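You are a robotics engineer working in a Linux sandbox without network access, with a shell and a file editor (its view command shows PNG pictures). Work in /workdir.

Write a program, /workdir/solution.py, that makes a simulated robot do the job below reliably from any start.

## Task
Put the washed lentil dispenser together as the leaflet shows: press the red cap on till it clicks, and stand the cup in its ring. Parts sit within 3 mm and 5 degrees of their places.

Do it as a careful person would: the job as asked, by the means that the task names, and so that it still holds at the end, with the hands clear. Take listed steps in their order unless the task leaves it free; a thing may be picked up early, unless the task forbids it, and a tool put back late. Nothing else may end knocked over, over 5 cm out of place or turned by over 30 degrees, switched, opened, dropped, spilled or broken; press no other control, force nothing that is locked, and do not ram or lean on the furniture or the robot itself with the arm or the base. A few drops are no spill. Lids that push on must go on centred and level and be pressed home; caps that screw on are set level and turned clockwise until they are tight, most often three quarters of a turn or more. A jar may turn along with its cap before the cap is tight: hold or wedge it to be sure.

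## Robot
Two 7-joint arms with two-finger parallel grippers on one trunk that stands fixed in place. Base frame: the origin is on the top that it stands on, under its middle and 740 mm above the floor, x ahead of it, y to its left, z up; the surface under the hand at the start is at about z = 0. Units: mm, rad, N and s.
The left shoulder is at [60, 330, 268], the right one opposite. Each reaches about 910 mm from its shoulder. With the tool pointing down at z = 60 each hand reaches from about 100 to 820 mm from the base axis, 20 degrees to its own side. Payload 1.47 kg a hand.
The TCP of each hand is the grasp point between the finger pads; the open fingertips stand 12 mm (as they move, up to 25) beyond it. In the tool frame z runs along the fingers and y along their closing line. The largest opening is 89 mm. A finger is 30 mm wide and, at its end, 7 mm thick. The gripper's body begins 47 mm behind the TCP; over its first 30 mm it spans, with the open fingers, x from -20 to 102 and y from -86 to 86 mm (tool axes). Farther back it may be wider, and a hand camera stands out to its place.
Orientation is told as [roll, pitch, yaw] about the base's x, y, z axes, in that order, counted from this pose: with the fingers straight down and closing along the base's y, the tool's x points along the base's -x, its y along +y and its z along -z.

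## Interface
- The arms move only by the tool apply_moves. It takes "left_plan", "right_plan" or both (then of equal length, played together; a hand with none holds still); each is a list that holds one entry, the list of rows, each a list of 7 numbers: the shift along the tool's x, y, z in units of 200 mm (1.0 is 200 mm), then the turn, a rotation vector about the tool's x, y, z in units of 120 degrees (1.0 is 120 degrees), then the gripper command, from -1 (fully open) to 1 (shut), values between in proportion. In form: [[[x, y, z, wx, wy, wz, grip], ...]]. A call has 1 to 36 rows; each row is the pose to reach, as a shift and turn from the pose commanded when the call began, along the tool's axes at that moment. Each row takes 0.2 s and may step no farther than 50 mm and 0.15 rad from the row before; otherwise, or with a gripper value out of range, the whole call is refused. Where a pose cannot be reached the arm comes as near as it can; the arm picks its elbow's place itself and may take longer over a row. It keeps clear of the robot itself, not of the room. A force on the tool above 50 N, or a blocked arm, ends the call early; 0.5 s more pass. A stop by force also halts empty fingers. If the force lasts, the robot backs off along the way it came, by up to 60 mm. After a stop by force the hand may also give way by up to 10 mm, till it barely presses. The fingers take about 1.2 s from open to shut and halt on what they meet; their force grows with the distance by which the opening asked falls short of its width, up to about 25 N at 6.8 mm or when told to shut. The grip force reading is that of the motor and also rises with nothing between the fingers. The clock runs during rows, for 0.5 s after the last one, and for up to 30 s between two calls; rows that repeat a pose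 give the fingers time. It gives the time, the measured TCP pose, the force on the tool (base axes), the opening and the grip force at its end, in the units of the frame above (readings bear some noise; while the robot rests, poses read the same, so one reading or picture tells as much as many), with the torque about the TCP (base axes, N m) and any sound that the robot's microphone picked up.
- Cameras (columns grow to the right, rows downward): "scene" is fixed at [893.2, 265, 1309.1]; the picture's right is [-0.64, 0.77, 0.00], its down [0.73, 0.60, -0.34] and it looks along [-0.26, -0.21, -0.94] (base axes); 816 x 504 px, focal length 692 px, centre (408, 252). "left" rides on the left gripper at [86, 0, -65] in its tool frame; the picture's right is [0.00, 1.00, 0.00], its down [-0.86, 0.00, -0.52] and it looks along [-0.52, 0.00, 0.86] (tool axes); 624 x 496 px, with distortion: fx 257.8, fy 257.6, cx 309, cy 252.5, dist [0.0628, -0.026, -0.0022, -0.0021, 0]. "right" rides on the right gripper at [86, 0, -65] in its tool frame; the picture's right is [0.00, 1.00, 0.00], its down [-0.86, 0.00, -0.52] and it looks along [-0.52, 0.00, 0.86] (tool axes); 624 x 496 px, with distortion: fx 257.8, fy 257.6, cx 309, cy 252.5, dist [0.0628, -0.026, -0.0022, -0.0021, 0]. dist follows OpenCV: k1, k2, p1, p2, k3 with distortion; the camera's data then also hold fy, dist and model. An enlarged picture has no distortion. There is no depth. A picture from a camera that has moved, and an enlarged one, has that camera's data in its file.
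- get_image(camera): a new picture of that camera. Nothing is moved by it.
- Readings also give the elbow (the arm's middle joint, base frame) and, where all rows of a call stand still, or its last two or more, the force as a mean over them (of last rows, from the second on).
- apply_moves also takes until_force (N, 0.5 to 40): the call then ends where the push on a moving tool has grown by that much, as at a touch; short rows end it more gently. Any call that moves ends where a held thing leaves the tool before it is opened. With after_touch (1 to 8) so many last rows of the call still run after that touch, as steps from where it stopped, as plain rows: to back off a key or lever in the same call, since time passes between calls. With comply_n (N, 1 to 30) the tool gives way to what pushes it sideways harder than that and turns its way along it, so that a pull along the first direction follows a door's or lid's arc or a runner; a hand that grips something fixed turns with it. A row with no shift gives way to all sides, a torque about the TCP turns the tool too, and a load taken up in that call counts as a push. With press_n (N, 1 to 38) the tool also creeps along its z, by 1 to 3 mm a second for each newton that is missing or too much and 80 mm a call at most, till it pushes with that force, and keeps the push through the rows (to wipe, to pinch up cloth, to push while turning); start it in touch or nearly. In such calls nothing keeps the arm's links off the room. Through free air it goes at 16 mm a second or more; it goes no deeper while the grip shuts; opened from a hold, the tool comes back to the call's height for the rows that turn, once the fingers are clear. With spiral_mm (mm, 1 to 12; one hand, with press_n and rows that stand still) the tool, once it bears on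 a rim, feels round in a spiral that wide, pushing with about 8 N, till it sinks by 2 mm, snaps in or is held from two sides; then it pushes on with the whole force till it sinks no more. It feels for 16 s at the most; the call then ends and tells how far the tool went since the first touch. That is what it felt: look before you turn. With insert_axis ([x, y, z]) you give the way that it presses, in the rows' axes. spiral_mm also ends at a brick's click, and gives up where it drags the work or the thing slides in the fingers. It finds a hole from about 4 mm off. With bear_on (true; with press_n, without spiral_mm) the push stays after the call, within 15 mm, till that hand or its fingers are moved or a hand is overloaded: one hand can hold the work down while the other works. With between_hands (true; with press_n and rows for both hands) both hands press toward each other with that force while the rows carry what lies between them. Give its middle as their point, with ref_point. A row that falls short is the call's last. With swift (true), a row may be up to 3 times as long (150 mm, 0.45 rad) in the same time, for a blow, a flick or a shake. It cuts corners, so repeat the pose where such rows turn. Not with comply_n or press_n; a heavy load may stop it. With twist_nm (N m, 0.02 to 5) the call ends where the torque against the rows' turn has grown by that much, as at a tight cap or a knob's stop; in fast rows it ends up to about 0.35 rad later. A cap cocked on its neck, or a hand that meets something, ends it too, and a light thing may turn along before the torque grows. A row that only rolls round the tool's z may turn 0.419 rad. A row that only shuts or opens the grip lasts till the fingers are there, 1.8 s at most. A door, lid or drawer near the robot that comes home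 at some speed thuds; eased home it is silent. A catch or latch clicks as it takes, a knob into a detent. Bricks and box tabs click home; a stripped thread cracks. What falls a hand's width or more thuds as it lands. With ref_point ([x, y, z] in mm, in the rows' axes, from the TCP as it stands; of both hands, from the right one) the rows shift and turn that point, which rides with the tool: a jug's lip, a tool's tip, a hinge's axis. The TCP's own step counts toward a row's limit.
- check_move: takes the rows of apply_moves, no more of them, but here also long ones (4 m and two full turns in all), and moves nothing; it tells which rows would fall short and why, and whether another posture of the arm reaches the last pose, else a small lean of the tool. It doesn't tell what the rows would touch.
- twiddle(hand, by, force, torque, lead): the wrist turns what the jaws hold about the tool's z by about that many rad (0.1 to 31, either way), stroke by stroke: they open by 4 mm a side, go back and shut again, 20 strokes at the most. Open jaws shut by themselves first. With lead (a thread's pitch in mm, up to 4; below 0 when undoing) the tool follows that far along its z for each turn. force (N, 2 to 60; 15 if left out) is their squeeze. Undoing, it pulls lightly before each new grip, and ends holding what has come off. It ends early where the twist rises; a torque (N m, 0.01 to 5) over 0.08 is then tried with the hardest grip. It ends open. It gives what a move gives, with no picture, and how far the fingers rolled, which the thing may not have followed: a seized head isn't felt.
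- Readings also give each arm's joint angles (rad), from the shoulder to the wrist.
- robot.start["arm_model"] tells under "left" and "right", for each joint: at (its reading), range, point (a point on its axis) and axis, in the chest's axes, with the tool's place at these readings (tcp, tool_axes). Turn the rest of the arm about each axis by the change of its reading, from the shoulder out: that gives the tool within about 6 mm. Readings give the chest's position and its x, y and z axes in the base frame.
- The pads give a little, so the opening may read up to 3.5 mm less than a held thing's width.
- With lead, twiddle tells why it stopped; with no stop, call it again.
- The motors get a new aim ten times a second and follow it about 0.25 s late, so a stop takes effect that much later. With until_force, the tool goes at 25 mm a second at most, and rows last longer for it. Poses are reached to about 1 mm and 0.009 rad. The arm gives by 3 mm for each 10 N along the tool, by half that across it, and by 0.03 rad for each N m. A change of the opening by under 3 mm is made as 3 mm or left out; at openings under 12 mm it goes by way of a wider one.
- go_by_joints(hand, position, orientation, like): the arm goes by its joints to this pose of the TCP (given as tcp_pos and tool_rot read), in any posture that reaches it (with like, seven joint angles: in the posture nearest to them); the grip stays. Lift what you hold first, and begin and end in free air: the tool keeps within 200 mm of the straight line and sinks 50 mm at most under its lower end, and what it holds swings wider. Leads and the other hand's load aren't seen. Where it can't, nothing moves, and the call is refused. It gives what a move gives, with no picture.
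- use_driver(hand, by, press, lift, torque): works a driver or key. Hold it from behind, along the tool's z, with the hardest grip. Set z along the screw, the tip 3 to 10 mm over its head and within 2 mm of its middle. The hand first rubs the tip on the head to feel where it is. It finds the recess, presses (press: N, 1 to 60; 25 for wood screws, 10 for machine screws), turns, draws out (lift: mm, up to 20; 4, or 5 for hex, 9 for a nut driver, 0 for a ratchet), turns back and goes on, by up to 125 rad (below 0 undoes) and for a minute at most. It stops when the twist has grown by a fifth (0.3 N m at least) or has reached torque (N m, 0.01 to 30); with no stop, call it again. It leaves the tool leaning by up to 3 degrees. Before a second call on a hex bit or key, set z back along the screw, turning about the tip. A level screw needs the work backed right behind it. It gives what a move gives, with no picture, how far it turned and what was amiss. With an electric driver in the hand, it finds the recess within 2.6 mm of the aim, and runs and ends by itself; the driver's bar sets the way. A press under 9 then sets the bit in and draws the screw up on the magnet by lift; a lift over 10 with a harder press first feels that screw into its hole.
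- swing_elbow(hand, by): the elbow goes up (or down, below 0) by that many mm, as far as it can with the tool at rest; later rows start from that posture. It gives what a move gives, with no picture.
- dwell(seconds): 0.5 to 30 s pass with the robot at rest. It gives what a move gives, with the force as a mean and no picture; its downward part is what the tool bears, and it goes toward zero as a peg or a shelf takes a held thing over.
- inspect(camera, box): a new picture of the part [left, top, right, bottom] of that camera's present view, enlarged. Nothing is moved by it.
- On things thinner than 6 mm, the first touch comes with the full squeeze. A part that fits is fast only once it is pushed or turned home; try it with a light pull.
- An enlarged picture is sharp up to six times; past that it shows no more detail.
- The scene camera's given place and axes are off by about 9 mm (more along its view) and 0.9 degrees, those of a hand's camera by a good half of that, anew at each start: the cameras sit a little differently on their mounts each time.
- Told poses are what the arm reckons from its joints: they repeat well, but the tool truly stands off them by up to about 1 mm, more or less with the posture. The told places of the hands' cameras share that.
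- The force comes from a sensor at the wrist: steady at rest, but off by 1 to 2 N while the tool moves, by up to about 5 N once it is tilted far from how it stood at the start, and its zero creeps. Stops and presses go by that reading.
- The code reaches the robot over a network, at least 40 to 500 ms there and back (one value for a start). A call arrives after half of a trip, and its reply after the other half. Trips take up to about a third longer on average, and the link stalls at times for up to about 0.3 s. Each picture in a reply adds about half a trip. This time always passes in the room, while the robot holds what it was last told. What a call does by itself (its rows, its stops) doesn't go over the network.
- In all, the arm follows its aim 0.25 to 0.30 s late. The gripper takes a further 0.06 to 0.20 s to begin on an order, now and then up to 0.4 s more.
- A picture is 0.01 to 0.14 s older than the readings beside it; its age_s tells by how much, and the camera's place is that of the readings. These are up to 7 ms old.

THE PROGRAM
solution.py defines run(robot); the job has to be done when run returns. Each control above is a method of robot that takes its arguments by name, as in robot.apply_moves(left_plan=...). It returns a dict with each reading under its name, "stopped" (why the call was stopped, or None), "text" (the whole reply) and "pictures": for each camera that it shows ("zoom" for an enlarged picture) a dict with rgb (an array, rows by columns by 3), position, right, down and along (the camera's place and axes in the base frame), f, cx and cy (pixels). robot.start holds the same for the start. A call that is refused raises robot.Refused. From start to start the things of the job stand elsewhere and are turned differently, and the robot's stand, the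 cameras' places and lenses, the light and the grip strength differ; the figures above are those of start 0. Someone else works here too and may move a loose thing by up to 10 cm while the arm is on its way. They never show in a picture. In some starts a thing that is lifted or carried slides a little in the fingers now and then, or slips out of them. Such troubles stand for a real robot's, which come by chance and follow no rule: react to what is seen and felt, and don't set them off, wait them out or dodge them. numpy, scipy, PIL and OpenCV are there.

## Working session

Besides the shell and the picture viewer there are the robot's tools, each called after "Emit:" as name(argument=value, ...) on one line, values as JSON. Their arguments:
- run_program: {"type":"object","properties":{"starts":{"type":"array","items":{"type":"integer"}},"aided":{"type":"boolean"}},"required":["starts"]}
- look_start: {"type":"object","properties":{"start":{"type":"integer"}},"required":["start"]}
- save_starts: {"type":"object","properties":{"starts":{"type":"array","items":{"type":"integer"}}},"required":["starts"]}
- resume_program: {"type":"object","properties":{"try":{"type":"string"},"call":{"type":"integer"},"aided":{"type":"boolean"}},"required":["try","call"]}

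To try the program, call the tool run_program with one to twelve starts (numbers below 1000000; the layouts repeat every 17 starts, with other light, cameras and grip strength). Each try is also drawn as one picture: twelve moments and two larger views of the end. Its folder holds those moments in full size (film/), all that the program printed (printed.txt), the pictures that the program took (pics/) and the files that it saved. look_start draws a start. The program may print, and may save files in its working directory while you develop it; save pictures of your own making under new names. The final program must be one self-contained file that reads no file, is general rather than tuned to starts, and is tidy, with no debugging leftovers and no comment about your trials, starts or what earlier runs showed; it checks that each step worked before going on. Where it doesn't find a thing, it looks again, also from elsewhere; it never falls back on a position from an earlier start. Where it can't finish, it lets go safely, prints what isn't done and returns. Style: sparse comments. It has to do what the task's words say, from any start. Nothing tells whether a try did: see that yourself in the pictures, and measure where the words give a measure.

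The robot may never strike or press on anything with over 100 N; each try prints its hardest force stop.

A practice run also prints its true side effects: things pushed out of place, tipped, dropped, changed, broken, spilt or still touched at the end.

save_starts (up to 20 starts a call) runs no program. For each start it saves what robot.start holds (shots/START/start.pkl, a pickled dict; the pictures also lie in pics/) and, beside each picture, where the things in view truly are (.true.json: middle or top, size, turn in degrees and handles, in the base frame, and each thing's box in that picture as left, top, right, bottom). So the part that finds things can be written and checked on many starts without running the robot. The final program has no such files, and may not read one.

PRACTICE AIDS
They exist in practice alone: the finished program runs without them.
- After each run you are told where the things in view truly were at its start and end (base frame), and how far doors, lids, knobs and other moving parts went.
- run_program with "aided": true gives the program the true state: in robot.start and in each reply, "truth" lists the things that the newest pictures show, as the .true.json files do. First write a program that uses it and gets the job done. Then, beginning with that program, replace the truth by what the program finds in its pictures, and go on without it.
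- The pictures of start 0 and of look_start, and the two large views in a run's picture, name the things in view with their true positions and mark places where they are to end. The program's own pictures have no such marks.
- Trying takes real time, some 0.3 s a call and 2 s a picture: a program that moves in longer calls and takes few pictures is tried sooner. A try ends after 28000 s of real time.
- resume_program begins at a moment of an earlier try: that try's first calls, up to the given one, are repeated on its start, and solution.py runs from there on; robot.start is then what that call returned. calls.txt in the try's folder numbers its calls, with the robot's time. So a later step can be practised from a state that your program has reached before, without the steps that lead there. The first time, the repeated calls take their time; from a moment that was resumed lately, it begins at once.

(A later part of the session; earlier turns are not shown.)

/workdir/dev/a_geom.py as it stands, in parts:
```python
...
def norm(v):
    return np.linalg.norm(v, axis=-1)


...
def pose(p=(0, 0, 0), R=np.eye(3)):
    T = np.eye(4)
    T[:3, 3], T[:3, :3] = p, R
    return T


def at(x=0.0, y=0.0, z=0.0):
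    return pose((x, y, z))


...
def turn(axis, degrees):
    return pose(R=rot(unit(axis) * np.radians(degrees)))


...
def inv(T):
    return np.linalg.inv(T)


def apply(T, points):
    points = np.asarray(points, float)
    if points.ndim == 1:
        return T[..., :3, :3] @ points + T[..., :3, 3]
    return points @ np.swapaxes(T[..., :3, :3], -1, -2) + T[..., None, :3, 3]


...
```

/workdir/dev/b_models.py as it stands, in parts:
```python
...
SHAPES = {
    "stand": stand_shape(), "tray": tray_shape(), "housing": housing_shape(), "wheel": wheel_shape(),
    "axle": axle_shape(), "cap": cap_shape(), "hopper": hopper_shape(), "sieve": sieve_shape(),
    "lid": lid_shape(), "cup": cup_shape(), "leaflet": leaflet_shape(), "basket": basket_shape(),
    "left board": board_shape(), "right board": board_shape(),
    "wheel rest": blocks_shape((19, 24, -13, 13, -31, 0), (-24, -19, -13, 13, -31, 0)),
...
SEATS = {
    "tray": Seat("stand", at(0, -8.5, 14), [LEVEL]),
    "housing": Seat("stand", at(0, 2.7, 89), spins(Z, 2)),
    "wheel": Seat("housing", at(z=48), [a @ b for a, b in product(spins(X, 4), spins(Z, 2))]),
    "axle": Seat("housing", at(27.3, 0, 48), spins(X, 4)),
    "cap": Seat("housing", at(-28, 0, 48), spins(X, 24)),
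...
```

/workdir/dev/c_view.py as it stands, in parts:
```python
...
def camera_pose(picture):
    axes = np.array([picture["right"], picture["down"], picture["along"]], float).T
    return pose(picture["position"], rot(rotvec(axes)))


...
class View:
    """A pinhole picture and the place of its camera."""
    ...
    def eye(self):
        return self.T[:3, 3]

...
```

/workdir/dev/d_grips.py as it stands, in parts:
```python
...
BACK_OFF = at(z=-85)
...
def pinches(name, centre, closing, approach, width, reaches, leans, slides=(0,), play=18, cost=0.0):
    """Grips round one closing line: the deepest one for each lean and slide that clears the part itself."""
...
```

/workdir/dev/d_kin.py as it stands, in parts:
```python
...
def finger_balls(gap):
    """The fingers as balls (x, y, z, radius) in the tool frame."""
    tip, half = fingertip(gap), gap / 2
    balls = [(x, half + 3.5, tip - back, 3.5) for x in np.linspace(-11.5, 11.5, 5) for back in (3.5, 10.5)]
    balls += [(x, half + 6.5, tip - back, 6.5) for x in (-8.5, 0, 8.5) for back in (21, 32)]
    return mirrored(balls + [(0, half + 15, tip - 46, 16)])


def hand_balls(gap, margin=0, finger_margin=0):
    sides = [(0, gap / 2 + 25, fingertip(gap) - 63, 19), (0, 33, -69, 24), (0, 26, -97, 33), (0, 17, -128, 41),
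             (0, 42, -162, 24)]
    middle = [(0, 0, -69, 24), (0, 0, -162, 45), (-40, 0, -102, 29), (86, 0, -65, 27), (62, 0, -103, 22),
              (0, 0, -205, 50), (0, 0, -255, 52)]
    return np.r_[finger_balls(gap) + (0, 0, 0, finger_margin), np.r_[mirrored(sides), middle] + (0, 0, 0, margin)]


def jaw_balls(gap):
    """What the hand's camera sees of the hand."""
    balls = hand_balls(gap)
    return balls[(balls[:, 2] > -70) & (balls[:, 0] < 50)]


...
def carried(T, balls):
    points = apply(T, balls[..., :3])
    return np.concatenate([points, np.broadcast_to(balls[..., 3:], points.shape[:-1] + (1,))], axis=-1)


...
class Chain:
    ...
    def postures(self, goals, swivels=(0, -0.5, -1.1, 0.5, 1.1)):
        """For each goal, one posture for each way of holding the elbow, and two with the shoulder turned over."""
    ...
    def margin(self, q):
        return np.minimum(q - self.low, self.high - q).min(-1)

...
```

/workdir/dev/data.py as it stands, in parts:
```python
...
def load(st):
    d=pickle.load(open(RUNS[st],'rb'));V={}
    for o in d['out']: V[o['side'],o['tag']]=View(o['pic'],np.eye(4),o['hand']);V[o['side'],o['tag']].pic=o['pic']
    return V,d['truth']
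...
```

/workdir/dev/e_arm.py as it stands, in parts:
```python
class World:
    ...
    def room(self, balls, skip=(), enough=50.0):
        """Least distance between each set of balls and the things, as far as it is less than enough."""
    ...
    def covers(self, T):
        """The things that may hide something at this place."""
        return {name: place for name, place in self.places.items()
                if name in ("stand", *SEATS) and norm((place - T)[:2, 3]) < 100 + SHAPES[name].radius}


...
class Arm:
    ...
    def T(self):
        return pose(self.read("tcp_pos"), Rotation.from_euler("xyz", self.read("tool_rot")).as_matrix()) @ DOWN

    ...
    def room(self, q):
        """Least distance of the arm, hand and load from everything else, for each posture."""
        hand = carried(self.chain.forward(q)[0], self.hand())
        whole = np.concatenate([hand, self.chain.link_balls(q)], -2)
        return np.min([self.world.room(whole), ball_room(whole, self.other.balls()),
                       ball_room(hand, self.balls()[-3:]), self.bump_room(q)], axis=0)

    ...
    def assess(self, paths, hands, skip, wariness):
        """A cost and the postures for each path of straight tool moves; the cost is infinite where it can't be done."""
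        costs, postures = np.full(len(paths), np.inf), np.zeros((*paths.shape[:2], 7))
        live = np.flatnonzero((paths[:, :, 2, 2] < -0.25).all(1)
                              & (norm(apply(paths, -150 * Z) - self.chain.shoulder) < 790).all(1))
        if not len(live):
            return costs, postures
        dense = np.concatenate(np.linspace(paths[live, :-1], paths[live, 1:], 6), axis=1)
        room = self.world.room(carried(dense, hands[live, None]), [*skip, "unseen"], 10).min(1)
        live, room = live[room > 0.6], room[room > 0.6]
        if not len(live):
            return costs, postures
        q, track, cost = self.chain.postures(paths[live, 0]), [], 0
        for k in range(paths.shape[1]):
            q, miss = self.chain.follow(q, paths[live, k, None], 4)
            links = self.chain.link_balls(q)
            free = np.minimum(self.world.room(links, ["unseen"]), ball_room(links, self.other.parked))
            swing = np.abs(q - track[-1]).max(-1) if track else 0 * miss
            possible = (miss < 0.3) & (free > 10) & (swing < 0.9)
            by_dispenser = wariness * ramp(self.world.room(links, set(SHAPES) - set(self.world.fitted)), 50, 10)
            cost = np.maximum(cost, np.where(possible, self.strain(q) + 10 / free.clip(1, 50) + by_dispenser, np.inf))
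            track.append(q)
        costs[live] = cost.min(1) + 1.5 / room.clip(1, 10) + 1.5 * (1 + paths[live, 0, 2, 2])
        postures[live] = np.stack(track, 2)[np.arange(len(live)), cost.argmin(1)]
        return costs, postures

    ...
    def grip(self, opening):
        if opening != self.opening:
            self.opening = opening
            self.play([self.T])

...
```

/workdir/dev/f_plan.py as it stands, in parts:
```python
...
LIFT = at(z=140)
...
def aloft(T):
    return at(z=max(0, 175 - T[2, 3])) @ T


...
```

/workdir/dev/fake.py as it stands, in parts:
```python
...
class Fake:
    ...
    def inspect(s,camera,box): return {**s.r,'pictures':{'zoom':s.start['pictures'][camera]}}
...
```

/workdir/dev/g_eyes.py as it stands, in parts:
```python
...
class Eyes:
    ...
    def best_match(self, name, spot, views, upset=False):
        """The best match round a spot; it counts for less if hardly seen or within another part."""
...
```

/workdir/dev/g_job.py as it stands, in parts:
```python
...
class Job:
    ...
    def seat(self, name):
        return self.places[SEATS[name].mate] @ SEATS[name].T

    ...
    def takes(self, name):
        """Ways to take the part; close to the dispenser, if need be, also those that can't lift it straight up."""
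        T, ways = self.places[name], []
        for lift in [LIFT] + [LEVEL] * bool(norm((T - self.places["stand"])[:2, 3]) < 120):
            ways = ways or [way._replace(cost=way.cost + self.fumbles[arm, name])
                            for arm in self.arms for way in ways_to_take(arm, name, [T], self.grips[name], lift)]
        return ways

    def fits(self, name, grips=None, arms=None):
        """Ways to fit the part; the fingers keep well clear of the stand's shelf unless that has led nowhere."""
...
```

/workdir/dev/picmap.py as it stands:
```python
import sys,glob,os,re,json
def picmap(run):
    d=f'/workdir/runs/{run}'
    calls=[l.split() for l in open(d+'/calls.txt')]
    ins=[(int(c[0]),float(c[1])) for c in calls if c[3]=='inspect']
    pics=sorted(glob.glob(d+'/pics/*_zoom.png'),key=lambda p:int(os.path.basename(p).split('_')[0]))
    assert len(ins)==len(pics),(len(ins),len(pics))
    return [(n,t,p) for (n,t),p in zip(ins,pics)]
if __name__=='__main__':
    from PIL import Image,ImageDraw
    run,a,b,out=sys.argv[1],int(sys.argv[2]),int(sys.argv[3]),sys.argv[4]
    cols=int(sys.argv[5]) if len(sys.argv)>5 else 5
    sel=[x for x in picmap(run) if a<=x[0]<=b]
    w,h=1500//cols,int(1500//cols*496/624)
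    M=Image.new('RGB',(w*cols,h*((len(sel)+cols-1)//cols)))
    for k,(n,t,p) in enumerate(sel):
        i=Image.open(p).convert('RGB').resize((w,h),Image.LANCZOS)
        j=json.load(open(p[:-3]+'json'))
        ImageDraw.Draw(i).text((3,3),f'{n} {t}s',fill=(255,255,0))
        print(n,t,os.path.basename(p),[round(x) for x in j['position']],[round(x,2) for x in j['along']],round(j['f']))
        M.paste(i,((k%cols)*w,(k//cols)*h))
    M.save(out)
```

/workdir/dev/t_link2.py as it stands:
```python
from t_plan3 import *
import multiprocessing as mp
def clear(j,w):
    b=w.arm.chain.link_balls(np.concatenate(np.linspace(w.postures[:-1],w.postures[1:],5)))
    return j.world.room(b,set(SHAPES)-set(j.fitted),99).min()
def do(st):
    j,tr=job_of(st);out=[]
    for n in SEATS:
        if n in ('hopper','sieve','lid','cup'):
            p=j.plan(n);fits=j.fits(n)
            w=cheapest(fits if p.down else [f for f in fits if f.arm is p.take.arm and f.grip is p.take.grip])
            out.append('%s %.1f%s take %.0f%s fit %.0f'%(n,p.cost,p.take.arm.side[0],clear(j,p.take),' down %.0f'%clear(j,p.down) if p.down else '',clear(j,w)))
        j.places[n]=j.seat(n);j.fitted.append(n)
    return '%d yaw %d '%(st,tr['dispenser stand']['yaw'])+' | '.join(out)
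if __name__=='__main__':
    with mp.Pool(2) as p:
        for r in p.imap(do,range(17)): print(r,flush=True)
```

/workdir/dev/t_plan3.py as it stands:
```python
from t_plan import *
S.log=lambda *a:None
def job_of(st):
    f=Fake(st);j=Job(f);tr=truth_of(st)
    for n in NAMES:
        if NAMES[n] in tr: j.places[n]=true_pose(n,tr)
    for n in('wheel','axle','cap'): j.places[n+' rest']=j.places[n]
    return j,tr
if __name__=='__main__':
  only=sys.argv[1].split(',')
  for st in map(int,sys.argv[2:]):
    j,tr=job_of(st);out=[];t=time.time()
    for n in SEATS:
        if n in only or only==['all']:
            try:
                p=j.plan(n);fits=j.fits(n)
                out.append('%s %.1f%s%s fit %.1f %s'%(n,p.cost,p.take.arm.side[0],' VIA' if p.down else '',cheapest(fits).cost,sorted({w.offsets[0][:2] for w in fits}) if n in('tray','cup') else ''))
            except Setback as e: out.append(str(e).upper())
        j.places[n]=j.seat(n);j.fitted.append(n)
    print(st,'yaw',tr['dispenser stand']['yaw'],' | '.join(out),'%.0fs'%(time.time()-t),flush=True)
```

Emit:
run_program(starts=[137,138,139,140,141,142,143,144,145])

```text
start 137: the program ran to its end; ended at 1166 s after 769 calls; force stops 0; side effects: none; picture: runs/056_start137/film.png
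truly, at the start (base frame, mm): dispenser stand middle [453.0, 51.0, 52.0], turned -31.0 degrees; drip tray middle [607.0, -340.0, 20.0], turned 40.0 degrees; wheel housing middle [455.0, 240.0, 49.0], turned 90.0 degrees; paddle wheel middle [456.0, 340.0, 39.0], turned 0.0 degrees; knob axle middle [540.0, 318.0, 28.0], turned 93.0 degrees; lentil hopper middle [388.0, -339.0, 55.0], turned 18.0 degrees; stone sieve middle [631.0, -114.0, 20.0], turned 101.0 degrees; hopper lid middle [647.0, 83.0, 15.0], turned -140.0 degrees; portion cup middle [491.0, 500.0, 25.0], turned -15.0 degrees; axle cap middle [584.0, 231.0, 20.0], turned -179.0 degrees; dispenser leaflet middle [209.0, 18.0, 133.0], turned 85.0 degrees; wheel board middle [525.0, 320.0, 20.0], turned 90.0 degrees; hopper board middle [504.0, -231.0, 5.0], turned 97.0 degrees
truly, at the end (base frame, mm): dispenser stand middle [453.0, 51.0, 52.0], turned -31.0 degrees; drip tray middle [449.0, 42.0, 25.0], turned -31.0 degrees; wheel housing middle [454.0, 53.0, 129.0], turned -31.0 degrees; paddle wheel middle [453.0, 53.0, 137.0], turned -121.0 degrees; knob axle middle [458.0, 50.0, 136.0], turned -122.0 degrees; lentil hopper middle [454.0, 53.0, 205.0], turned 149.0 degrees; stone sieve middle [454.0, 53.0, 244.0], turned 149.0 degrees; hopper lid middle [455.0, 53.0, 263.0], turned -31.0 degrees; portion cup middle [441.0, 32.0, 43.0], turned -31.0 degrees; axle cap middle [421.0, 72.0, 136.0], turned -121.0 degrees; teal t-shirt middle [287.0, -554.0, 40.0], its own corners (two of the hem, then the upper outer ends) [[226.0, -580.0, 5.0], [277.0, -533.0, 5.0], [394.0, -566.0, 5.0], [311.0, -594.0, 5.0]], the middle of its top edge [303.0, -573.0, 83.0], 17% lying open; clothes basket middle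 [305.0, -542.0, 45.0], turned 90.0 degrees; wheel board middle [524.0, 320.0, 20.0], turned 90.0 degrees; hopper board middle [504.0, -231.0, 5.0], turned 97.0 degrees
Setback: the cap is not where it should be.
Setback: the cap is not where it should be.
The dispenser is put together.

start 138: the program ran to its end; ended at 1115 s after 786 calls; force stops 0; side effects: none; picture: runs/056_start138/film.png
truly, at the start (base frame, mm): dispenser stand middle [451.0, -66.0, 52.0], turned 48.0 degrees; drip tray middle [657.0, -510.0, 19.0], turned 161.0 degrees; wheel housing middle [448.0, 142.0, 49.0], turned 90.0 degrees; paddle wheel middle [449.0, 242.0, 39.0], turned 0.0 degrees; knob axle middle [533.0, 219.0, 28.0], turned 92.0 degrees; lentil hopper middle [353.0, -447.0, 53.0], turned -134.0 degrees; stone sieve middle [385.0, -313.0, 20.0], turned 101.0 degrees; hopper lid middle [642.0, -28.0, 15.0], turned 96.0 degrees; portion cup middle [651.0, 208.0, 34.0], turned 133.0 degrees; axle cap middle [577.0, 132.0, 20.0], turned -179.0 degrees; dispenser leaflet middle [165.0, -40.0, 133.0], turned 92.0 degrees; wheel board middle [518.0, 221.0, 20.0], turned 90.0 degrees
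truly, at the end (base frame, mm): dispenser stand middle [451.0, -66.0, 52.0], turned 48.0 degrees; drip tray middle [457.0, -73.0, 25.0], turned 48.0 degrees; wheel housing middle [448.0, -64.0, 129.0], turned 48.0 degrees; paddle wheel middle [448.0, -64.0, 137.0], turned -43.0 degrees; knob axle middle [452.0, -61.0, 136.0], turned -44.0 degrees; lentil hopper middle [448.0, -64.0, 205.0], turned -133.0 degrees; stone sieve middle [449.0, -64.0, 244.0], turned 47.0 degrees; hopper lid middle [450.0, -64.0, 263.0], turned 47.0 degrees; portion cup middle [469.0, -81.0, 43.0], turned 48.0 degrees; axle cap middle [423.0, -92.0, 136.0], turned -43.0 degrees; hopper board middle [513.0, -378.0, 5.0], turned 90.0 degrees; wheel board middle [514.0, 221.0, 20.0], turned 91.0 degrees
Setback: the tray is not where it should be.
The dispenser is put together.

start 139: the program ran to its end; ended at 1295 s after 723 calls; force stops 0; side effects: none; picture: runs/056_start139/film.png
truly, at the start (base frame, mm): dispenser stand middle [515.0, -96.0, 52.0], turned -180.0 degrees; drip tray middle [607.0, -402.0, 20.0], turned -43.0 degrees; wheel housing middle [456.0, 132.0, 49.0], turned 88.0 degrees; paddle wheel middle [460.0, 231.0, 39.0], turned -2.0 degrees; knob axle middle [544.0, 206.0, 28.0], turned 90.0 degrees; lentil hopper middle [421.0, -444.0, 55.0], turned 167.0 degrees; stone sieve middle [402.0, -280.0, 20.0], turned -157.0 degrees; hopper lid middle [673.0, -218.0, 24.0], turned -102.0 degrees; portion cup middle [479.0, 386.0, 17.0], turned -167.0 degrees; axle cap middle [585.0, 118.0, 20.0], turned 178.0 degrees; dispenser leaflet middle [195.0, -35.0, 133.0], turned 87.0 degrees; wheel board middle [529.0, 209.0, 20.0], turned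 88.0 degrees; hopper board middle [539.0, -356.0, 5.0], turned 92.0 degrees
truly, at the end (base frame, mm): dispenser stand middle [515.0, -96.0, 52.0], turned -180.0 degrees; drip tray middle [515.0, -87.0, 25.0], turned 180.0 degrees; wheel housing middle [515.0, -98.0, 129.0], turned -180.0 degrees; paddle wheel middle [514.0, -98.0, 137.0], turned 90.0 degrees; knob axle middle [510.0, -97.0, 136.0], turned 89.0 degrees; lentil hopper middle [514.0, -98.0, 205.0], turned -179.0 degrees; stone sieve middle [514.0, -97.0, 244.0], turned -180.0 degrees; hopper lid middle [514.0, -97.0, 263.0], turned -90.0 degrees; portion cup middle [515.0, -72.0, 43.0], turned -180.0 degrees; axle cap middle [552.0, -97.0, 136.0], turned 90.0 degrees; hopper board middle [539.0, -356.0, 5.0], turned 92.0 degrees
Setback: the hopper has slid in the fingers.
Setback: the right hand fell short: stopped in row 5 (right hand): the held thing left the tool; the commanded pose is now the measured one.
The dispenser is put together.

start 140: the program ran to its end; ended at 1301 s after 782 calls; force stops 0; side effects: none; picture: runs/056_start140/film.png
truly, at the start (base frame, mm): dispenser stand middle [548.0, -44.0, 52.0], turned 66.0 degrees; drip tray middle [555.0, -513.0, 19.0], turned -46.0 degrees; wheel housing middle [463.0, 149.0, 49.0], turned 89.0 degrees; paddle wheel middle [465.0, 249.0, 39.0], turned -1.0 degrees; knob axle middle [549.0, 225.0, 28.0], turned 92.0 degrees; lentil hopper middle [392.0, -452.0, 53.0], turned -76.0 degrees; stone sieve middle [428.0, -300.0, 20.0], turned -144.0 degrees; hopper lid middle [662.0, -252.0, 24.0], turned -87.0 degrees; portion cup middle [522.0, 352.0, 34.0], turned -109.0 degrees; axle cap middle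 [592.0, 138.0, 20.0], turned 180.0 degrees; dispenser leaflet middle [208.0, -33.0, 133.0], turned 93.0 degrees; wheel board middle [534.0, 228.0, 20.0], turned 89.0 degrees
truly, at the end (base frame, mm): dispenser stand middle [548.0, -44.0, 52.0], turned 66.0 degrees; drip tray middle [556.0, -49.0, 25.0], turned 66.0 degrees; wheel housing middle [546.0, -44.0, 129.0], turned 65.0 degrees; paddle wheel middle [546.0, -44.0, 137.0], turned -25.0 degrees; knob axle middle [548.0, -40.0, 136.0], turned -26.0 degrees; lentil hopper middle [546.0, -44.0, 205.0], turned -115.0 degrees; stone sieve middle [546.0, -44.0, 244.0], turned -115.0 degrees; hopper lid middle [546.0, -43.0, 263.0], turned 65.0 degrees; portion cup middle [518.0, 352.0, 34.0], turned -109.0 degrees; axle cap middle [530.0, -79.0, 136.0], turned -25.0 degrees; hopper board middle [549.0, -373.0, 5.0], turned 90.0 degrees; wheel board middle [531.0, 228.0, 20.0], turned 90.0 degrees
Setback: the cup lies so that no grip takes it to its seat.
Setback: the cup lies so that no grip takes it to its seat.
Setback: the cup lies so that no grip takes it to its seat.
Setback: the cup lies so that no grip takes it to its seat.
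Setback: the cup lies so that no grip takes it to its seat.
Setback: the cup lies so that no grip takes it to its seat.
Setback: the cup lies so that no grip takes it to its seat.
Setback: the cup lies so that no grip takes it to its seat.
Setback: the cup lies so that no grip takes it to its seat.
Setback: the cup lies so that no grip takes it to its seat.
Setback: the cup lies so that no grip takes it to its seat.
Setback: the cup lies so that no grip takes it to its seat.
Setback: the cup lies so that no grip takes it to its seat.
Setback: the cup lies so that no grip takes it to its seat.
Setback: the cup lies so that no grip takes it to its seat.
Setback: the cup lies so that no grip takes it to its seat.
Not fitted: cup.

start 141: the program ran to its end; ended at 1156 s after 680 calls; force stops 0; side effects: none; picture: runs/056_start141/film.png
truly, at the start (base frame, mm): dispenser stand middle [482.0, 11.0, 52.0], turned 87.0 degrees; drip tray middle [652.0, -218.0, 20.0], turned 18.0 degrees; wheel housing middle [448.0, 182.0, 49.0], turned 92.0 degrees; paddle wheel middle [445.0, 282.0, 39.0], turned 2.0 degrees; knob axle middle [530.0, 262.0, 28.0], turned 95.0 degrees; lentil hopper middle [373.0, -375.0, 53.0], turned 132.0 degrees; stone sieve middle [401.0, -143.0, 18.0], turned 149.0 degrees; hopper lid middle [654.0, -72.0, 15.0], turned -3.0 degrees; portion cup middle [456.0, 344.0, 34.0], turned 90.0 degrees; axle cap middle [577.0, 177.0, 20.0], turned -177.0 degrees; dispenser leaflet middle [183.0, -12.0, 133.0], turned 92.0 degrees; wheel board middle [515.0, 264.0, 20.0], turned 92.0 degrees; hopper board middle [528.0, -284.0, 5.0], turned 92.0 degrees
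truly, at the end (base frame, mm): dispenser stand middle [482.0, 11.0, 52.0], turned 87.0 degrees; drip tray middle [492.0, 11.0, 25.0], turned 88.0 degrees; wheel housing middle [479.0, 11.0, 129.0], turned 88.0 degrees; paddle wheel middle [479.0, 11.0, 137.0], turned -2.0 degrees; knob axle middle [479.0, 16.0, 137.0], turned -3.0 degrees; lentil hopper middle [479.0, 12.0, 205.0], turned 88.0 degrees; hopper lid middle [480.0, 11.0, 263.0], turned -92.0 degrees; portion cup middle [504.0, 9.0, 43.0], turned 87.0 degrees; axle cap middle [478.0, -26.0, 136.0], turned -160.0 degrees; wheel board middle [516.0, 264.0, 20.0], turned 92.0 degrees; hopper board middle [528.0, -284.0, 5.0], turned 92.0 degrees; teal t-shirt middle [287.0, -604.0, 40.0], its own corners (two of the hem, then the upper outer ends) [[226.0, -630.0, 5.0], [277.0, -583.0, 5.0], [394.0, -616.0, 5.0], [311.0, -644.0, 5.0]], the middle of its top edge [303.0, -623.0, 83.0], 17% lying open
The dispenser is put together.

start 142: the program ran to its end; ended at 1199 s after 759 calls; force stops 0; side effects: none; picture: runs/056_start142/film.png
truly, at the start (base frame, mm): dispenser stand middle [392.0, -36.0, 52.0], turned -138.0 degrees; drip tray middle [596.0, -463.0, 19.0], turned 3.0 degrees; wheel housing middle [409.0, 183.0, 49.0], turned 88.0 degrees; paddle wheel middle [413.0, 283.0, 39.0], turned -2.0 degrees; knob axle middle [497.0, 258.0, 28.0], turned 90.0 degrees; lentil hopper middle [414.0, -398.0, 55.0], turned 91.0 degrees; stone sieve middle [389.0, -285.0, 20.0], turned -3.0 degrees; hopper lid middle [631.0, -258.0, 24.0], turned 83.0 degrees; portion cup middle [585.0, 312.0, 34.0], turned 83.0 degrees; axle cap middle [538.0, 169.0, 20.0], turned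 179.0 degrees; dispenser leaflet middle [162.0, -26.0, 133.0], turned 91.0 degrees; wheel board middle [482.0, 260.0, 20.0], turned 88.0 degrees; hopper board middle [488.0, -322.0, 5.0], turned 91.0 degrees
truly, at the end (base frame, mm): dispenser stand middle [392.0, -36.0, 52.0], turned -138.0 degrees; drip tray middle [386.0, -30.0, 25.0], turned -138.0 degrees; wheel housing middle [394.0, -38.0, 129.0], turned 42.0 degrees; paddle wheel middle [395.0, -38.0, 137.0], turned 132.0 degrees; knob axle middle [390.0, -41.0, 136.0], turned 131.0 degrees; lentil hopper middle [395.0, -37.0, 205.0], turned -138.0 degrees; stone sieve middle [395.0, -38.0, 244.0], turned 42.0 degrees; hopper lid middle [395.0, -38.0, 263.0], turned 133.0 degrees; portion cup middle [377.0, -20.0, 43.0], turned -138.0 degrees; axle cap middle [422.0, -13.0, 136.0], turned 131.0 degrees; hopper board middle [488.0, -322.0, 5.0], turned 91.0 degrees; wheel board middle [482.0, 260.0, 20.0], turned 88.0 degrees
The dispenser is put together.

start 143: the program ran to its end; ended at 1015 s after 731 calls; force stops 0; side effects: none; picture: runs/056_start143/film.png
truly, at the start (base frame, mm): dispenser stand middle [512.0, -74.0, 52.0], turned -143.0 degrees; drip tray middle [579.0, -462.0, 20.0], turned -94.0 degrees; wheel housing middle [445.0, 130.0, 49.0], turned 91.0 degrees; paddle wheel middle [445.0, 230.0, 39.0], turned 1.0 degrees; knob axle middle [529.0, 209.0, 28.0], turned 92.0 degrees; lentil hopper middle [445.0, -417.0, 55.0], turned 7.0 degrees; stone sieve middle [402.0, -270.0, 19.0], turned -46.0 degrees; hopper lid middle [619.0, -335.0, 24.0], turned 100.0 degrees; portion cup middle [669.0, 366.0, 22.0], turned 168.0 degrees; axle cap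 middle [574.0, 123.0, 20.0], turned -179.0 degrees; dispenser leaflet middle [203.0, -44.0, 133.0], turned 90.0 degrees; wheel board middle [514.0, 211.0, 20.0], turned 91.0 degrees; hopper board middle [543.0, -366.0, 5.0], turned 89.0 degrees
truly, at the end (base frame, mm): dispenser stand middle [512.0, -74.0, 52.0], turned -143.0 degrees; drip tray middle [506.0, -67.0, 25.0], turned -143.0 degrees; wheel housing middle [514.0, -77.0, 129.0], turned -143.0 degrees; paddle wheel middle [514.0, -77.0, 137.0], turned 126.0 degrees; knob axle middle [510.0, -80.0, 136.0], turned 126.0 degrees; lentil hopper middle [514.0, -76.0, 205.0], turned 37.0 degrees; stone sieve middle [514.0, -76.0, 244.0], turned 37.0 degrees; hopper lid middle [514.0, -75.0, 263.0], turned -52.0 degrees; portion cup middle [499.0, -57.0, 43.0], turned -144.0 degrees; axle cap middle [544.0, -55.0, 136.0], turned 125.0 degrees; hopper board middle [543.0, -366.0, 5.0], turned 89.0 degrees; wheel board middle [512.0, 211.0, 20.0], turned 91.0 degrees
The dispenser is put together.

start 144: the program ran to its end; ended at 1266 s after 778 calls; force stops 0; side effects: none; picture: runs/056_start144/film.png
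truly, at the start (base frame, mm): dispenser stand middle [542.0, 36.0, 52.0], turned 42.0 degrees; drip tray middle [626.0, -439.0, 17.0], turned 48.0 degrees; wheel housing middle [466.0, 237.0, 49.0], turned 98.0 degrees; paddle wheel middle [452.0, 336.0, 39.0], turned 8.0 degrees; knob axle middle [539.0, 326.0, 28.0], turned 101.0 degrees; lentil hopper middle [369.0, -361.0, 52.0], turned 18.0 degrees; stone sieve middle [428.0, -210.0, 20.0], turned 50.0 degrees; hopper lid middle [648.0, -284.0, 24.0], turned 143.0 degrees; portion cup middle [698.0, 300.0, 25.0], turned -53.0 degrees; axle cap middle [595.0, 246.0, 20.0], turned -171.0 degrees; wheel board middle [523.0, 326.0, 20.0], turned 98.0 degrees; dispenser leaflet middle [185.0, -27.0, 133.0], turned 93.0 degrees; hopper board middle [525.0, -264.0, 5.0], turned 86.0 degrees
truly, at the end (base frame, mm): dispenser stand middle [542.0, 36.0, 52.0], turned 42.0 degrees; drip tray middle [548.0, 29.0, 25.0], turned 42.0 degrees; wheel housing middle [539.0, 37.0, 129.0], turned 42.0 degrees; paddle wheel middle [539.0, 37.0, 137.0], turned -48.0 degrees; knob axle middle [543.0, 40.0, 136.0], turned -49.0 degrees; lentil hopper middle [539.0, 38.0, 205.0], turned -138.0 degrees; stone sieve middle [539.0, 37.0, 244.0], turned 42.0 degrees; hopper lid middle [540.0, 37.0, 263.0], turned -48.0 degrees; portion cup middle [557.0, 18.0, 43.0], turned 42.0 degrees; axle cap middle [512.0, 12.0, 136.0], turned -48.0 degrees; teal t-shirt middle [287.0, -554.0, 40.0], its own corners (two of the hem, then the upper outer ends) [[226.0, -580.0, 5.0], [277.0, -533.0, 5.0], [393.0, -566.0, 5.0], [311.0, -594.0, 5.0]], the middle of its top edge [302.0, -573.0, 83.0], 17% lying open; clothes basket middle [305.0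, -542.0, 45.0], turned 90.0 degrees; wheel board middle [520.0, 325.0, 20.0], turned 99.0 degrees; hopper board middle [525.0, -264.0, 5.0], turned 86.0 degrees
The dispenser is put together.

start 145: the program ran to its end; ended at 1541 s after 785 calls; force stops 0; side effects: none; picture: runs/056_start145/film.png
truly, at the start (base frame, mm): dispenser stand middle [464.0, -79.0, 52.0], turned 97.0 degrees; drip tray middle [631.0, -357.0, 20.0], turned 19.0 degrees; wheel housing middle [464.0, 138.0, 49.0], turned 6.0 degrees; paddle wheel middle [448.0, 242.0, 39.0], turned 2.0 degrees; knob axle middle [533.0, 224.0, 28.0], turned 95.0 degrees; lentil hopper middle [596.0, -508.0, 51.0], turned 75.0 degrees; stone sieve middle [464.0, -356.0, 20.0], turned 119.0 degrees; hopper lid middle [652.0, -188.0, 23.0], turned 103.0 degrees; portion cup middle [658.0, 9.0, 25.0], turned -2.0 degrees; axle cap middle [581.0, 139.0, 20.0], turned -177.0 degrees; wheel board middle [518.0, 225.0, 20.0], turned 92.0 degrees; dispenser leaflet middle [193.0, -38.0, 133.0], turned 93.0 degrees; hopper board middle [539.0, -348.0, 5.0], turned 103.0 degrees
truly, at the end (base frame, mm): dispenser stand middle [464.0, -79.0, 52.0], turned 97.0 degrees; drip tray middle [473.0, -77.0, 25.0], turned 97.0 degrees; wheel housing middle [462.0, -79.0, 129.0], turned 96.0 degrees; paddle wheel middle [462.0, -79.0, 137.0], turned 6.0 degrees; knob axle middle [462.0, -72.0, 136.0], turned 5.0 degrees; lentil hopper middle [462.0, -79.0, 205.0], turned 96.0 degrees; stone sieve middle [462.0, -80.0, 244.0], turned -83.0 degrees; hopper lid middle [462.0, -80.0, 263.0], turned 97.0 degrees; portion cup middle [516.0, -201.0, 21.0], turned -58.0 degrees; axle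 cap middle [467.0, -115.0, 136.0], turned -173.0 degrees; hopper board middle [539.0, -348.0, 5.0], turned 103.0 degrees; wheel board middle [518.0, 225.0, 20.0], turned 92.0 degrees
Setback: the hopper is not where it should be.
Setback: the sieve has slid in the fingers.
Setback: the right arm was stopped: stopped (right hand): the held thing left the tool; the commanded pose is now the measured one.
Setback: the cup lies so that no grip takes it to its seat.
Setback: the cup lies so that no grip takes it to its seat.
Setback: the cup lies so that no grip takes it to its seat.
Setback: the cup lies so that no grip takes it to its seat.
Setback: the cup lies so that no grip takes it to its seat.
Setback: the cup lies so that no grip takes it to its seat.
Setback: the cup lies so that no grip takes it to its seat.
Setback: the cup lies so that no grip takes it to its seat.
Setback: the cup lies so that no grip takes it to its seat.
Setback: the cup lies so that no grip takes it to its seat.
Setback: the cup lies so that no grip takes it to its seat.
Setback: the cup lies so that no grip takes it to its seat.
Setback: the cup lies so that no grip takes it to its seat.
Setback: the cup lies so that no grip takes it to its seat.
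Setback: the cup lies so that no grip takes it to its seat.
Not fitted: cup.
```

```bash
cd /workdir/dev; sed -n '/^WAYS_IN/,/^}/p' b_models.py; cat > t_140.py <<'E'
from t_plan3 import *
from t_link2 import clear
import itertools,multiprocessing as mp
def do(a):
    st,sx,sy,yaw=a
    j,tr=job_of(st)
    j.places['stand']=at(sx,sy)@turn(Z,yaw)
    for n in list(SEATS)[:-1]: j.places[n]=j.seat(n);j.fitted.append(n)
    out=[]
    for g in (0,9):
        j.goes['cup']=g;f=j.fits('cup');w=min(f,key=lambda w:w.cost+w.grip.cost,default=None)
        out.append('%d %s'%(len(f),w and '%s %.1f+%.1f %s z%s clr %.0f'%(w.arm.side[0],w.cost,w.grip.cost,w.grip.T[:3,3].round(),w.grip.T[:3,2].round(2),clear(j,w))))
    return a,out,len(j.takes('cup'))
if __name__=='__main__':
    with mp.Pool(2) as p:
        for r in p.imap(do,[(4,548,-44,66),(4,550,-44,66),(4,546,-44,66.5),(9,464,-79,97)]): print(r,flush=True)
E
time python t_140.py; python picmap.py 056_start145 640 700 /tmp/m.png 5
```

```text
WAYS_IN = {
    "tray": [[(0, -run, 130), (0, -run, 14)] for run in (110, 95)]
    + [[(x, y, 130), (x, y, 22), (0, y, 22)] for x in (-90, 90) for y in (-60, -25)],
    "housing": [[(0, 0, 65), (0, 0, 20)]],
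    "wheel": [[(0, 0, 95), (0, 0, 63)]],
    "axle": [[(76, 0, 60), (76, 0, 0)]],
    "cap": [[(-22, 0, 60), (-22, 0, 0)]],
    "hopper": [[(0, 0, 55), (0, 0, 16)]],
    "sieve": [[(0, 0, 65), (0, 0, 25)]],
    "lid": [[(0, 0, 60), (0, 0, 14)]],
    "cup": [[(x, y, 130), (x, y, 14), (0, 0, 14)] for x, y in ((90, 0), (-90, 0), (75, -35), (-75, -35))],
}
((4, 548, -44, 66), ['2 r 2.7+3.6 [  0. -79.  49.] z[ 0.    0.34 -0.94] clr 11', '2 r 2.7+3.6 [  0. -79.  49.] z[ 0.    0.34 -0.94] clr 11'], 94)
((4, 550, -44, 66), ['2 r 2.7+3.6 [  0. -79.  49.] z[ 0.    0.34 -0.94] clr 11', '2 r 2.7+3.6 [  0. -79.  49.] z[ 0.    0.34 -0.94] clr 11'], 94)
((4, 546, -44, 66.5), ['2 r 2.7+3.6 [  0. -79.  49.] z[ 0.    0.34 -0.94] clr 11', '2 r 2.7+3.6 [  0. -79.  49.] z[ 0.    0.34 -0.94] clr 11'], 94)
((9, 464, -79, 97), ['16 r 1.7+0.7 [  0. -76.  59.] z[ 0.    0.42 -0.91] clr 27', '16 r 1.7+0.7 [  0. -76.  59.] z[ 0.    0.42 -0.91] clr 27'], 96)
645 1080.1 700_zoom.png [633, -188, 309] [-0.02, 0.25, -0.97] 732
649 1086.7 704_zoom.png [709, -30, 313] [-0.28, -0.25, -0.93] 706
653 1096.4 708_zoom.png [471, -252, 512] [-0.02, 0.25, -0.97] 417
657 1102.0 712_zoom.png [471, 34, 513] [-0.02, -0.25, -0.97] 418
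658 1102.4 713_zoom.png [471, 34, 513] [-0.02, -0.25, -0.97] 1127
659 1102.9 714_zoom.png [471, 34, 513] [-0.02, -0.25, -0.97] 1011
660 1103.4 715_zoom.png [471, 34, 513] [-0.02, -0.25, -0.97] 875
661 1104.0 716_zoom.png [471, 34, 513] [-0.02, -0.25, -0.97] 1202
662 1104.4 717_zoom.png [471, 34, 513] [-0.02, -0.25, -0.97] 1065
663 1104.9 718_zoom.png [471, 34, 513] [-0.02, -0.25, -0.97] 939
667 1113.6 722_zoom.png [532, -265, 313] [-0.29, 0.25, -0.92] 705
671 1119.5 727_zoom.png [404, -89, 357] [0.1, -0.25, -0.96] 912
675 1144.5 731_zoom.png [466, -281, 296] [-0.03, 0.25, -0.97] 730
679 1150.5 735_zoom.png [445, -89, 410] [-0.02, -0.25, -0.97] 1033
683 1172.4 739_zoom.png [543, -281, 297] [-0.29, 0.25, -0.92] 705
687 1179.5 744_zoom.png [446, -87, 407] [-0.02, -0.25, -0.97] 1030
691 1201.0 748_zoom.png [544, -280, 298] [-0.29, 0.25, -0.93] 705
695 1207.6 752_zoom.png [446, -89, 409] [-0.02, -0.25, -0.97] 1030
699 1230.6 756_zoom.png [466, -281, 296] [-0.02, 0.25, -0.97] 731
real	2m14.880s
user	4m15.446s
sys	0m3.933s
```

View /tmp/m.png

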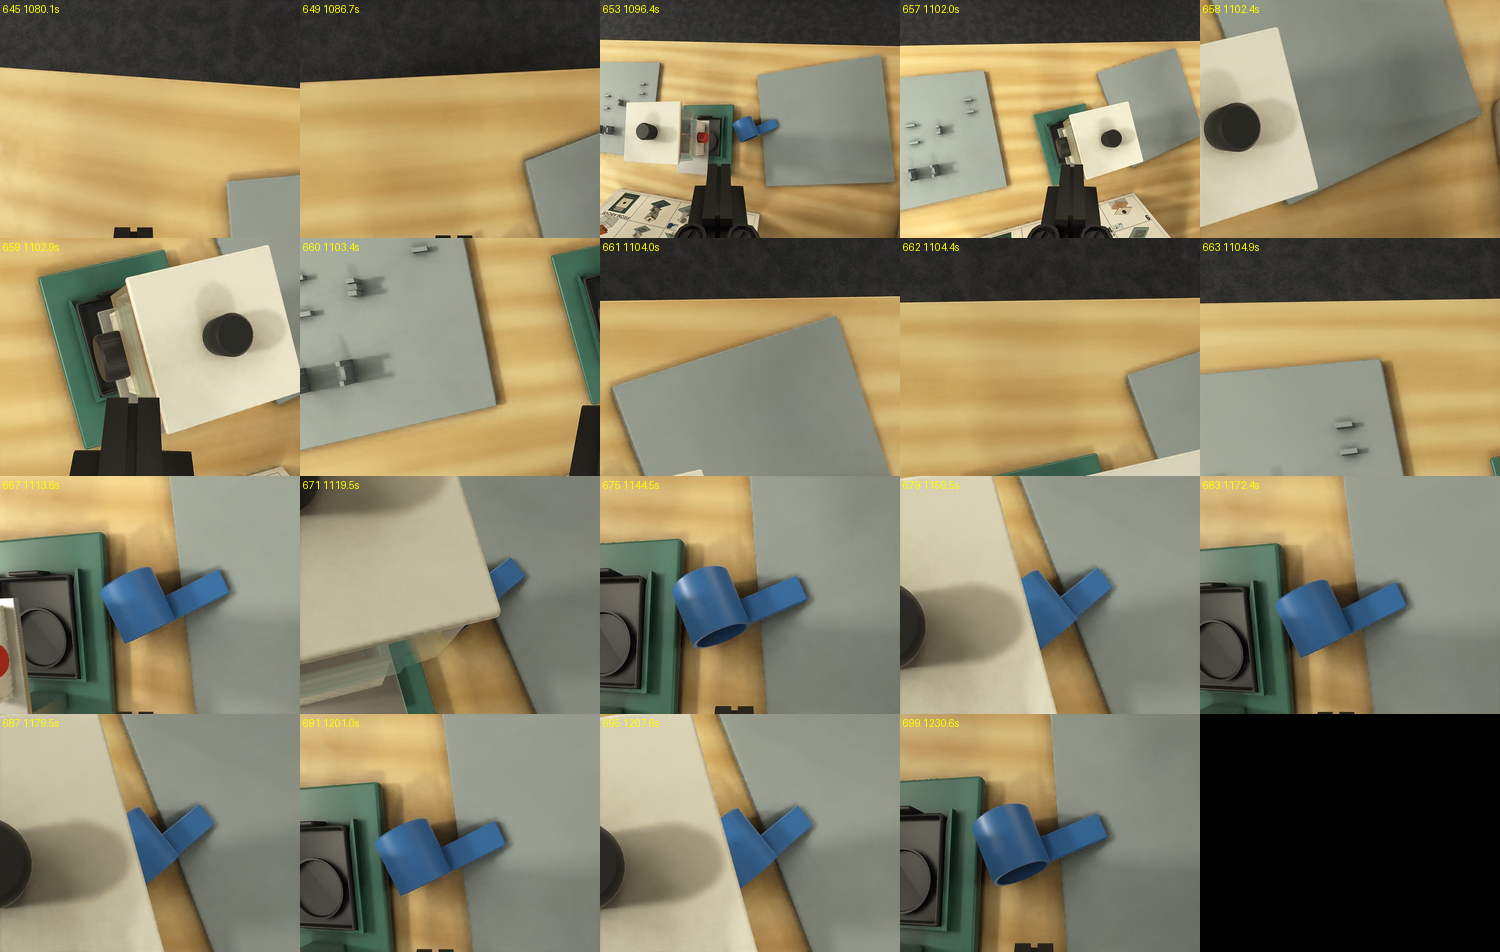

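```bash
cd /workdir/dev; cat > t_145.py <<'E'
from t_plan3 import *
from t_link2 import clear
from picmap import picmap
from PIL import Image
byn={n:p for n,t,p in picmap('056_start145')}
j,tr=job_of(9)
def V(n):
    p=byn[n];d=json.load(open(p[:-3]+'json'));d['rgb']=np.array(Image.open(p).convert('RGB'))
    return View(d,np.eye(4),carried(camera_pose(d)@inv(j.arms[0].mount),jaw_balls(0)))
for n in list(SEATS)[:-1]: j.places[n]=j.seat(n);j.fitted.append(n)
m=best_match('cup',np.array([516,-201,35.]),[V(675),V(679),V(683)],j.world.covers(at(516,-201)),True)
T=m.T;print(m.quality,apply(T,SHAPES['cup'].centre),T[:3,:3].round(2))
T=pose(np.array([516,-201,21.])-apply(T,SHAPES['cup'].centre))@T
print('lowest',apply(T,SHAPES['cup'].corners)[:,2].min())
j.places['cup']=T;pickle.dump(T,open('cup145.pkl','wb'))
print(list(j.places))
t=j.takes('cup');print('takes',len(t),sorted(round(w.cost,1) for w in t)[:10])
for w in sorted(t,key=lambda w:w.cost)[:5]: print(w.arm.side,w.grip.T[:3,3],w.tools[2][:3,2],w.grip.opening,clear(j,w))
rows=[]
for g in j.grips['cup']:
    G=T@g.T
    if G[2,2]<-.25:
        paths=np.array([aloft(G@BACK_OFF),G@BACK_OFF,G,LIFT@G]);dense=np.concatenate(np.linspace(paths[:-1],paths[1:],6))
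        b=carried(dense,np.r_[hand_balls(g.opening),finger_balls(g.width+1)])
        r={n:j.world.room(b,set(SHAPES)-{n},30).min() for n in j.places if n not in('cup','unseen')}
        n=min(r,key=r.get);rows.append((r[n],n,g.T[:3,3],G[:3,2],G[:3,1],g.opening))
for r in sorted(rows,key=lambda r:-r[0])[:14]: print('%.1f'%r[0],*r[1:])
print('fits',len(j.fits('cup')))
E
time python t_145.py &
cat > t_140b.py <<'E'
from t_plan3 import *
from t_link2 import clear
import inspect,textwrap
src=textwrap.dedent(inspect.getsource(Arm.assess)).replace('free > 10','free > -5').replace('< 790','< 830')
ns={};exec(src,vars(S),ns);Arm.assess=ns['assess']
j,tr=job_of(4)
for n in list(SEATS)[:-1]: j.places[n]=j.seat(n);j.fitted.append(n)
grips=j.grips['cup']+pinches("cup", (0, -72, 41), X, -Z, 4.5, (5,), range(10, 36, 3), cost=0.3)
for w in sorted(j.fits('cup',grips),key=lambda w:-clear(j,w))[:24]:
    print(w.arm.side[0],'%.1f+%.1f'%(w.cost,w.grip.cost),w.grip.T[:3,3].round(),w.grip.T[:3,2].round(2),w.grip.T[1,0].round(1),w.offsets[0],'clr %.0f'%clear(j,w),'reach %.0f'%norm(apply(np.array(w.tools),-150*Z)-w.arm.chain.shoulder).max(),'margin %.2f'%w.arm.chain.margin(w.postures).min(),'elbow %.2f'%w.postures[:,3].min(),'sw',w.postures[0,2].round(1),w.grip.blind)
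E
time python t_140b.py; wait
```

```text
r 12.2+3.7 [  0. -79.  59.] [ 0.    0.37 -0.93] -0.9 (-75, -35, 130) clr 27 reach 676 margin 0.54 elbow 0.49 sw 0.0 True
r 12.1+3.7 [  0. -79.  59.] [ 0.    0.37 -0.93] -0.9 (-90, 0, 130) clr 25 reach 676 margin 0.51 elbow 0.46 sw -0.4 True
r 2.7+3.6 [  0. -79.  49.] [ 0.    0.34 -0.94] -0.9 (-90, 0, 130) clr 11 reach 671 margin 0.78 elbow 0.72 sw -0.4 True
r 2.7+3.6 [  0. -79.  49.] [ 0.    0.34 -0.94] -0.9 (-75, -35, 130) clr 11 reach 671 margin 0.77 elbow 0.72 sw -0.4 True
0.40593803549127544 [ 521.56 -196.38   19.72] [[ 0.08 -0.51 -0.85]
 [-0.15  0.84 -0.52]
 [ 0.98  0.17 -0.01]]
lowest 0.6061011868542145
['room', 'unseen', 'stand', 'tray', 'housing', 'wheel', 'axle', 'cap', 'hopper', 'sieve', 'lid', 'cup', 'leaflet', 'left board', 'right board', 'wheel rest', 'axle rest', 'cap rest']
takes 0 []
-4.0 hopper [ 7.3  -0.    1.36] [-0.78 -0.38 -0.5 ] [-0.51  0.84  0.17] 68
-5.2 room [12.15 -7.01  9.98] [-0.55  0.39 -0.74] [-0.4   0.65  0.64] 68
-5.2 room [12.15 -7.01  9.98] [-0.55  0.39 -0.74] [ 0.4  -0.65 -0.64] 68
-5.7 cap [ 8.12  4.69 25.18] [ 0.77  0.21 -0.6 ] [ 0.49 -0.8   0.34] 68
-7.1 hopper [11.16  6.44 40.85] [ 0.56 -0.01 -0.83] [-0.49  0.8  -0.34] 68
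-8.1 room [ 9.96 -5.75  5.02] [-0.79  0.11 -0.61] [-0.4   0.65  0.64] 68
-8.1 room [ 9.96 -5.75  5.02] [-0.79  0.11 -0.61] [ 0.4  -0.65 -0.64] 68
-14.6 tray [6.32 3.65 1.36] [-0.65 -0.6  -0.48] [-0.49  0.8  -0.34] 68
-15.0 hopper [11.16  6.44 20.85] [ 0.56 -0.01 -0.83] [-0.49  0.8  -0.34] 68
-15.7 leaflet [ 3.9   2.25 27.88] [ 0.87  0.41 -0.28] [ 0.49 -0.8   0.34] 68
-17.6 hopper [9.96 5.75 5.02] [-0.38 -0.55 -0.74] [ 0.49 -0.8   0.34] 68
-17.7 right board [ 6.32 -3.65  1.36] [-0.9  -0.18 -0.39] [-0.4   0.65  0.64] 68
-19.7 lid [11.16  6.44 40.85] [ 0.56 -0.01 -0.83] [ 0.49 -0.8   0.34] 68
-23.2 stand [3.65 6.32 1.36] [-0.54 -0.78 -0.33] [ 0.33 -0.55  0.77] 68
fits 16
real	0m35.002s
user	0m34.409s
sys	0m0.684s

real	0m38.628s
user	0m38.013s
sys	0m0.771s
```

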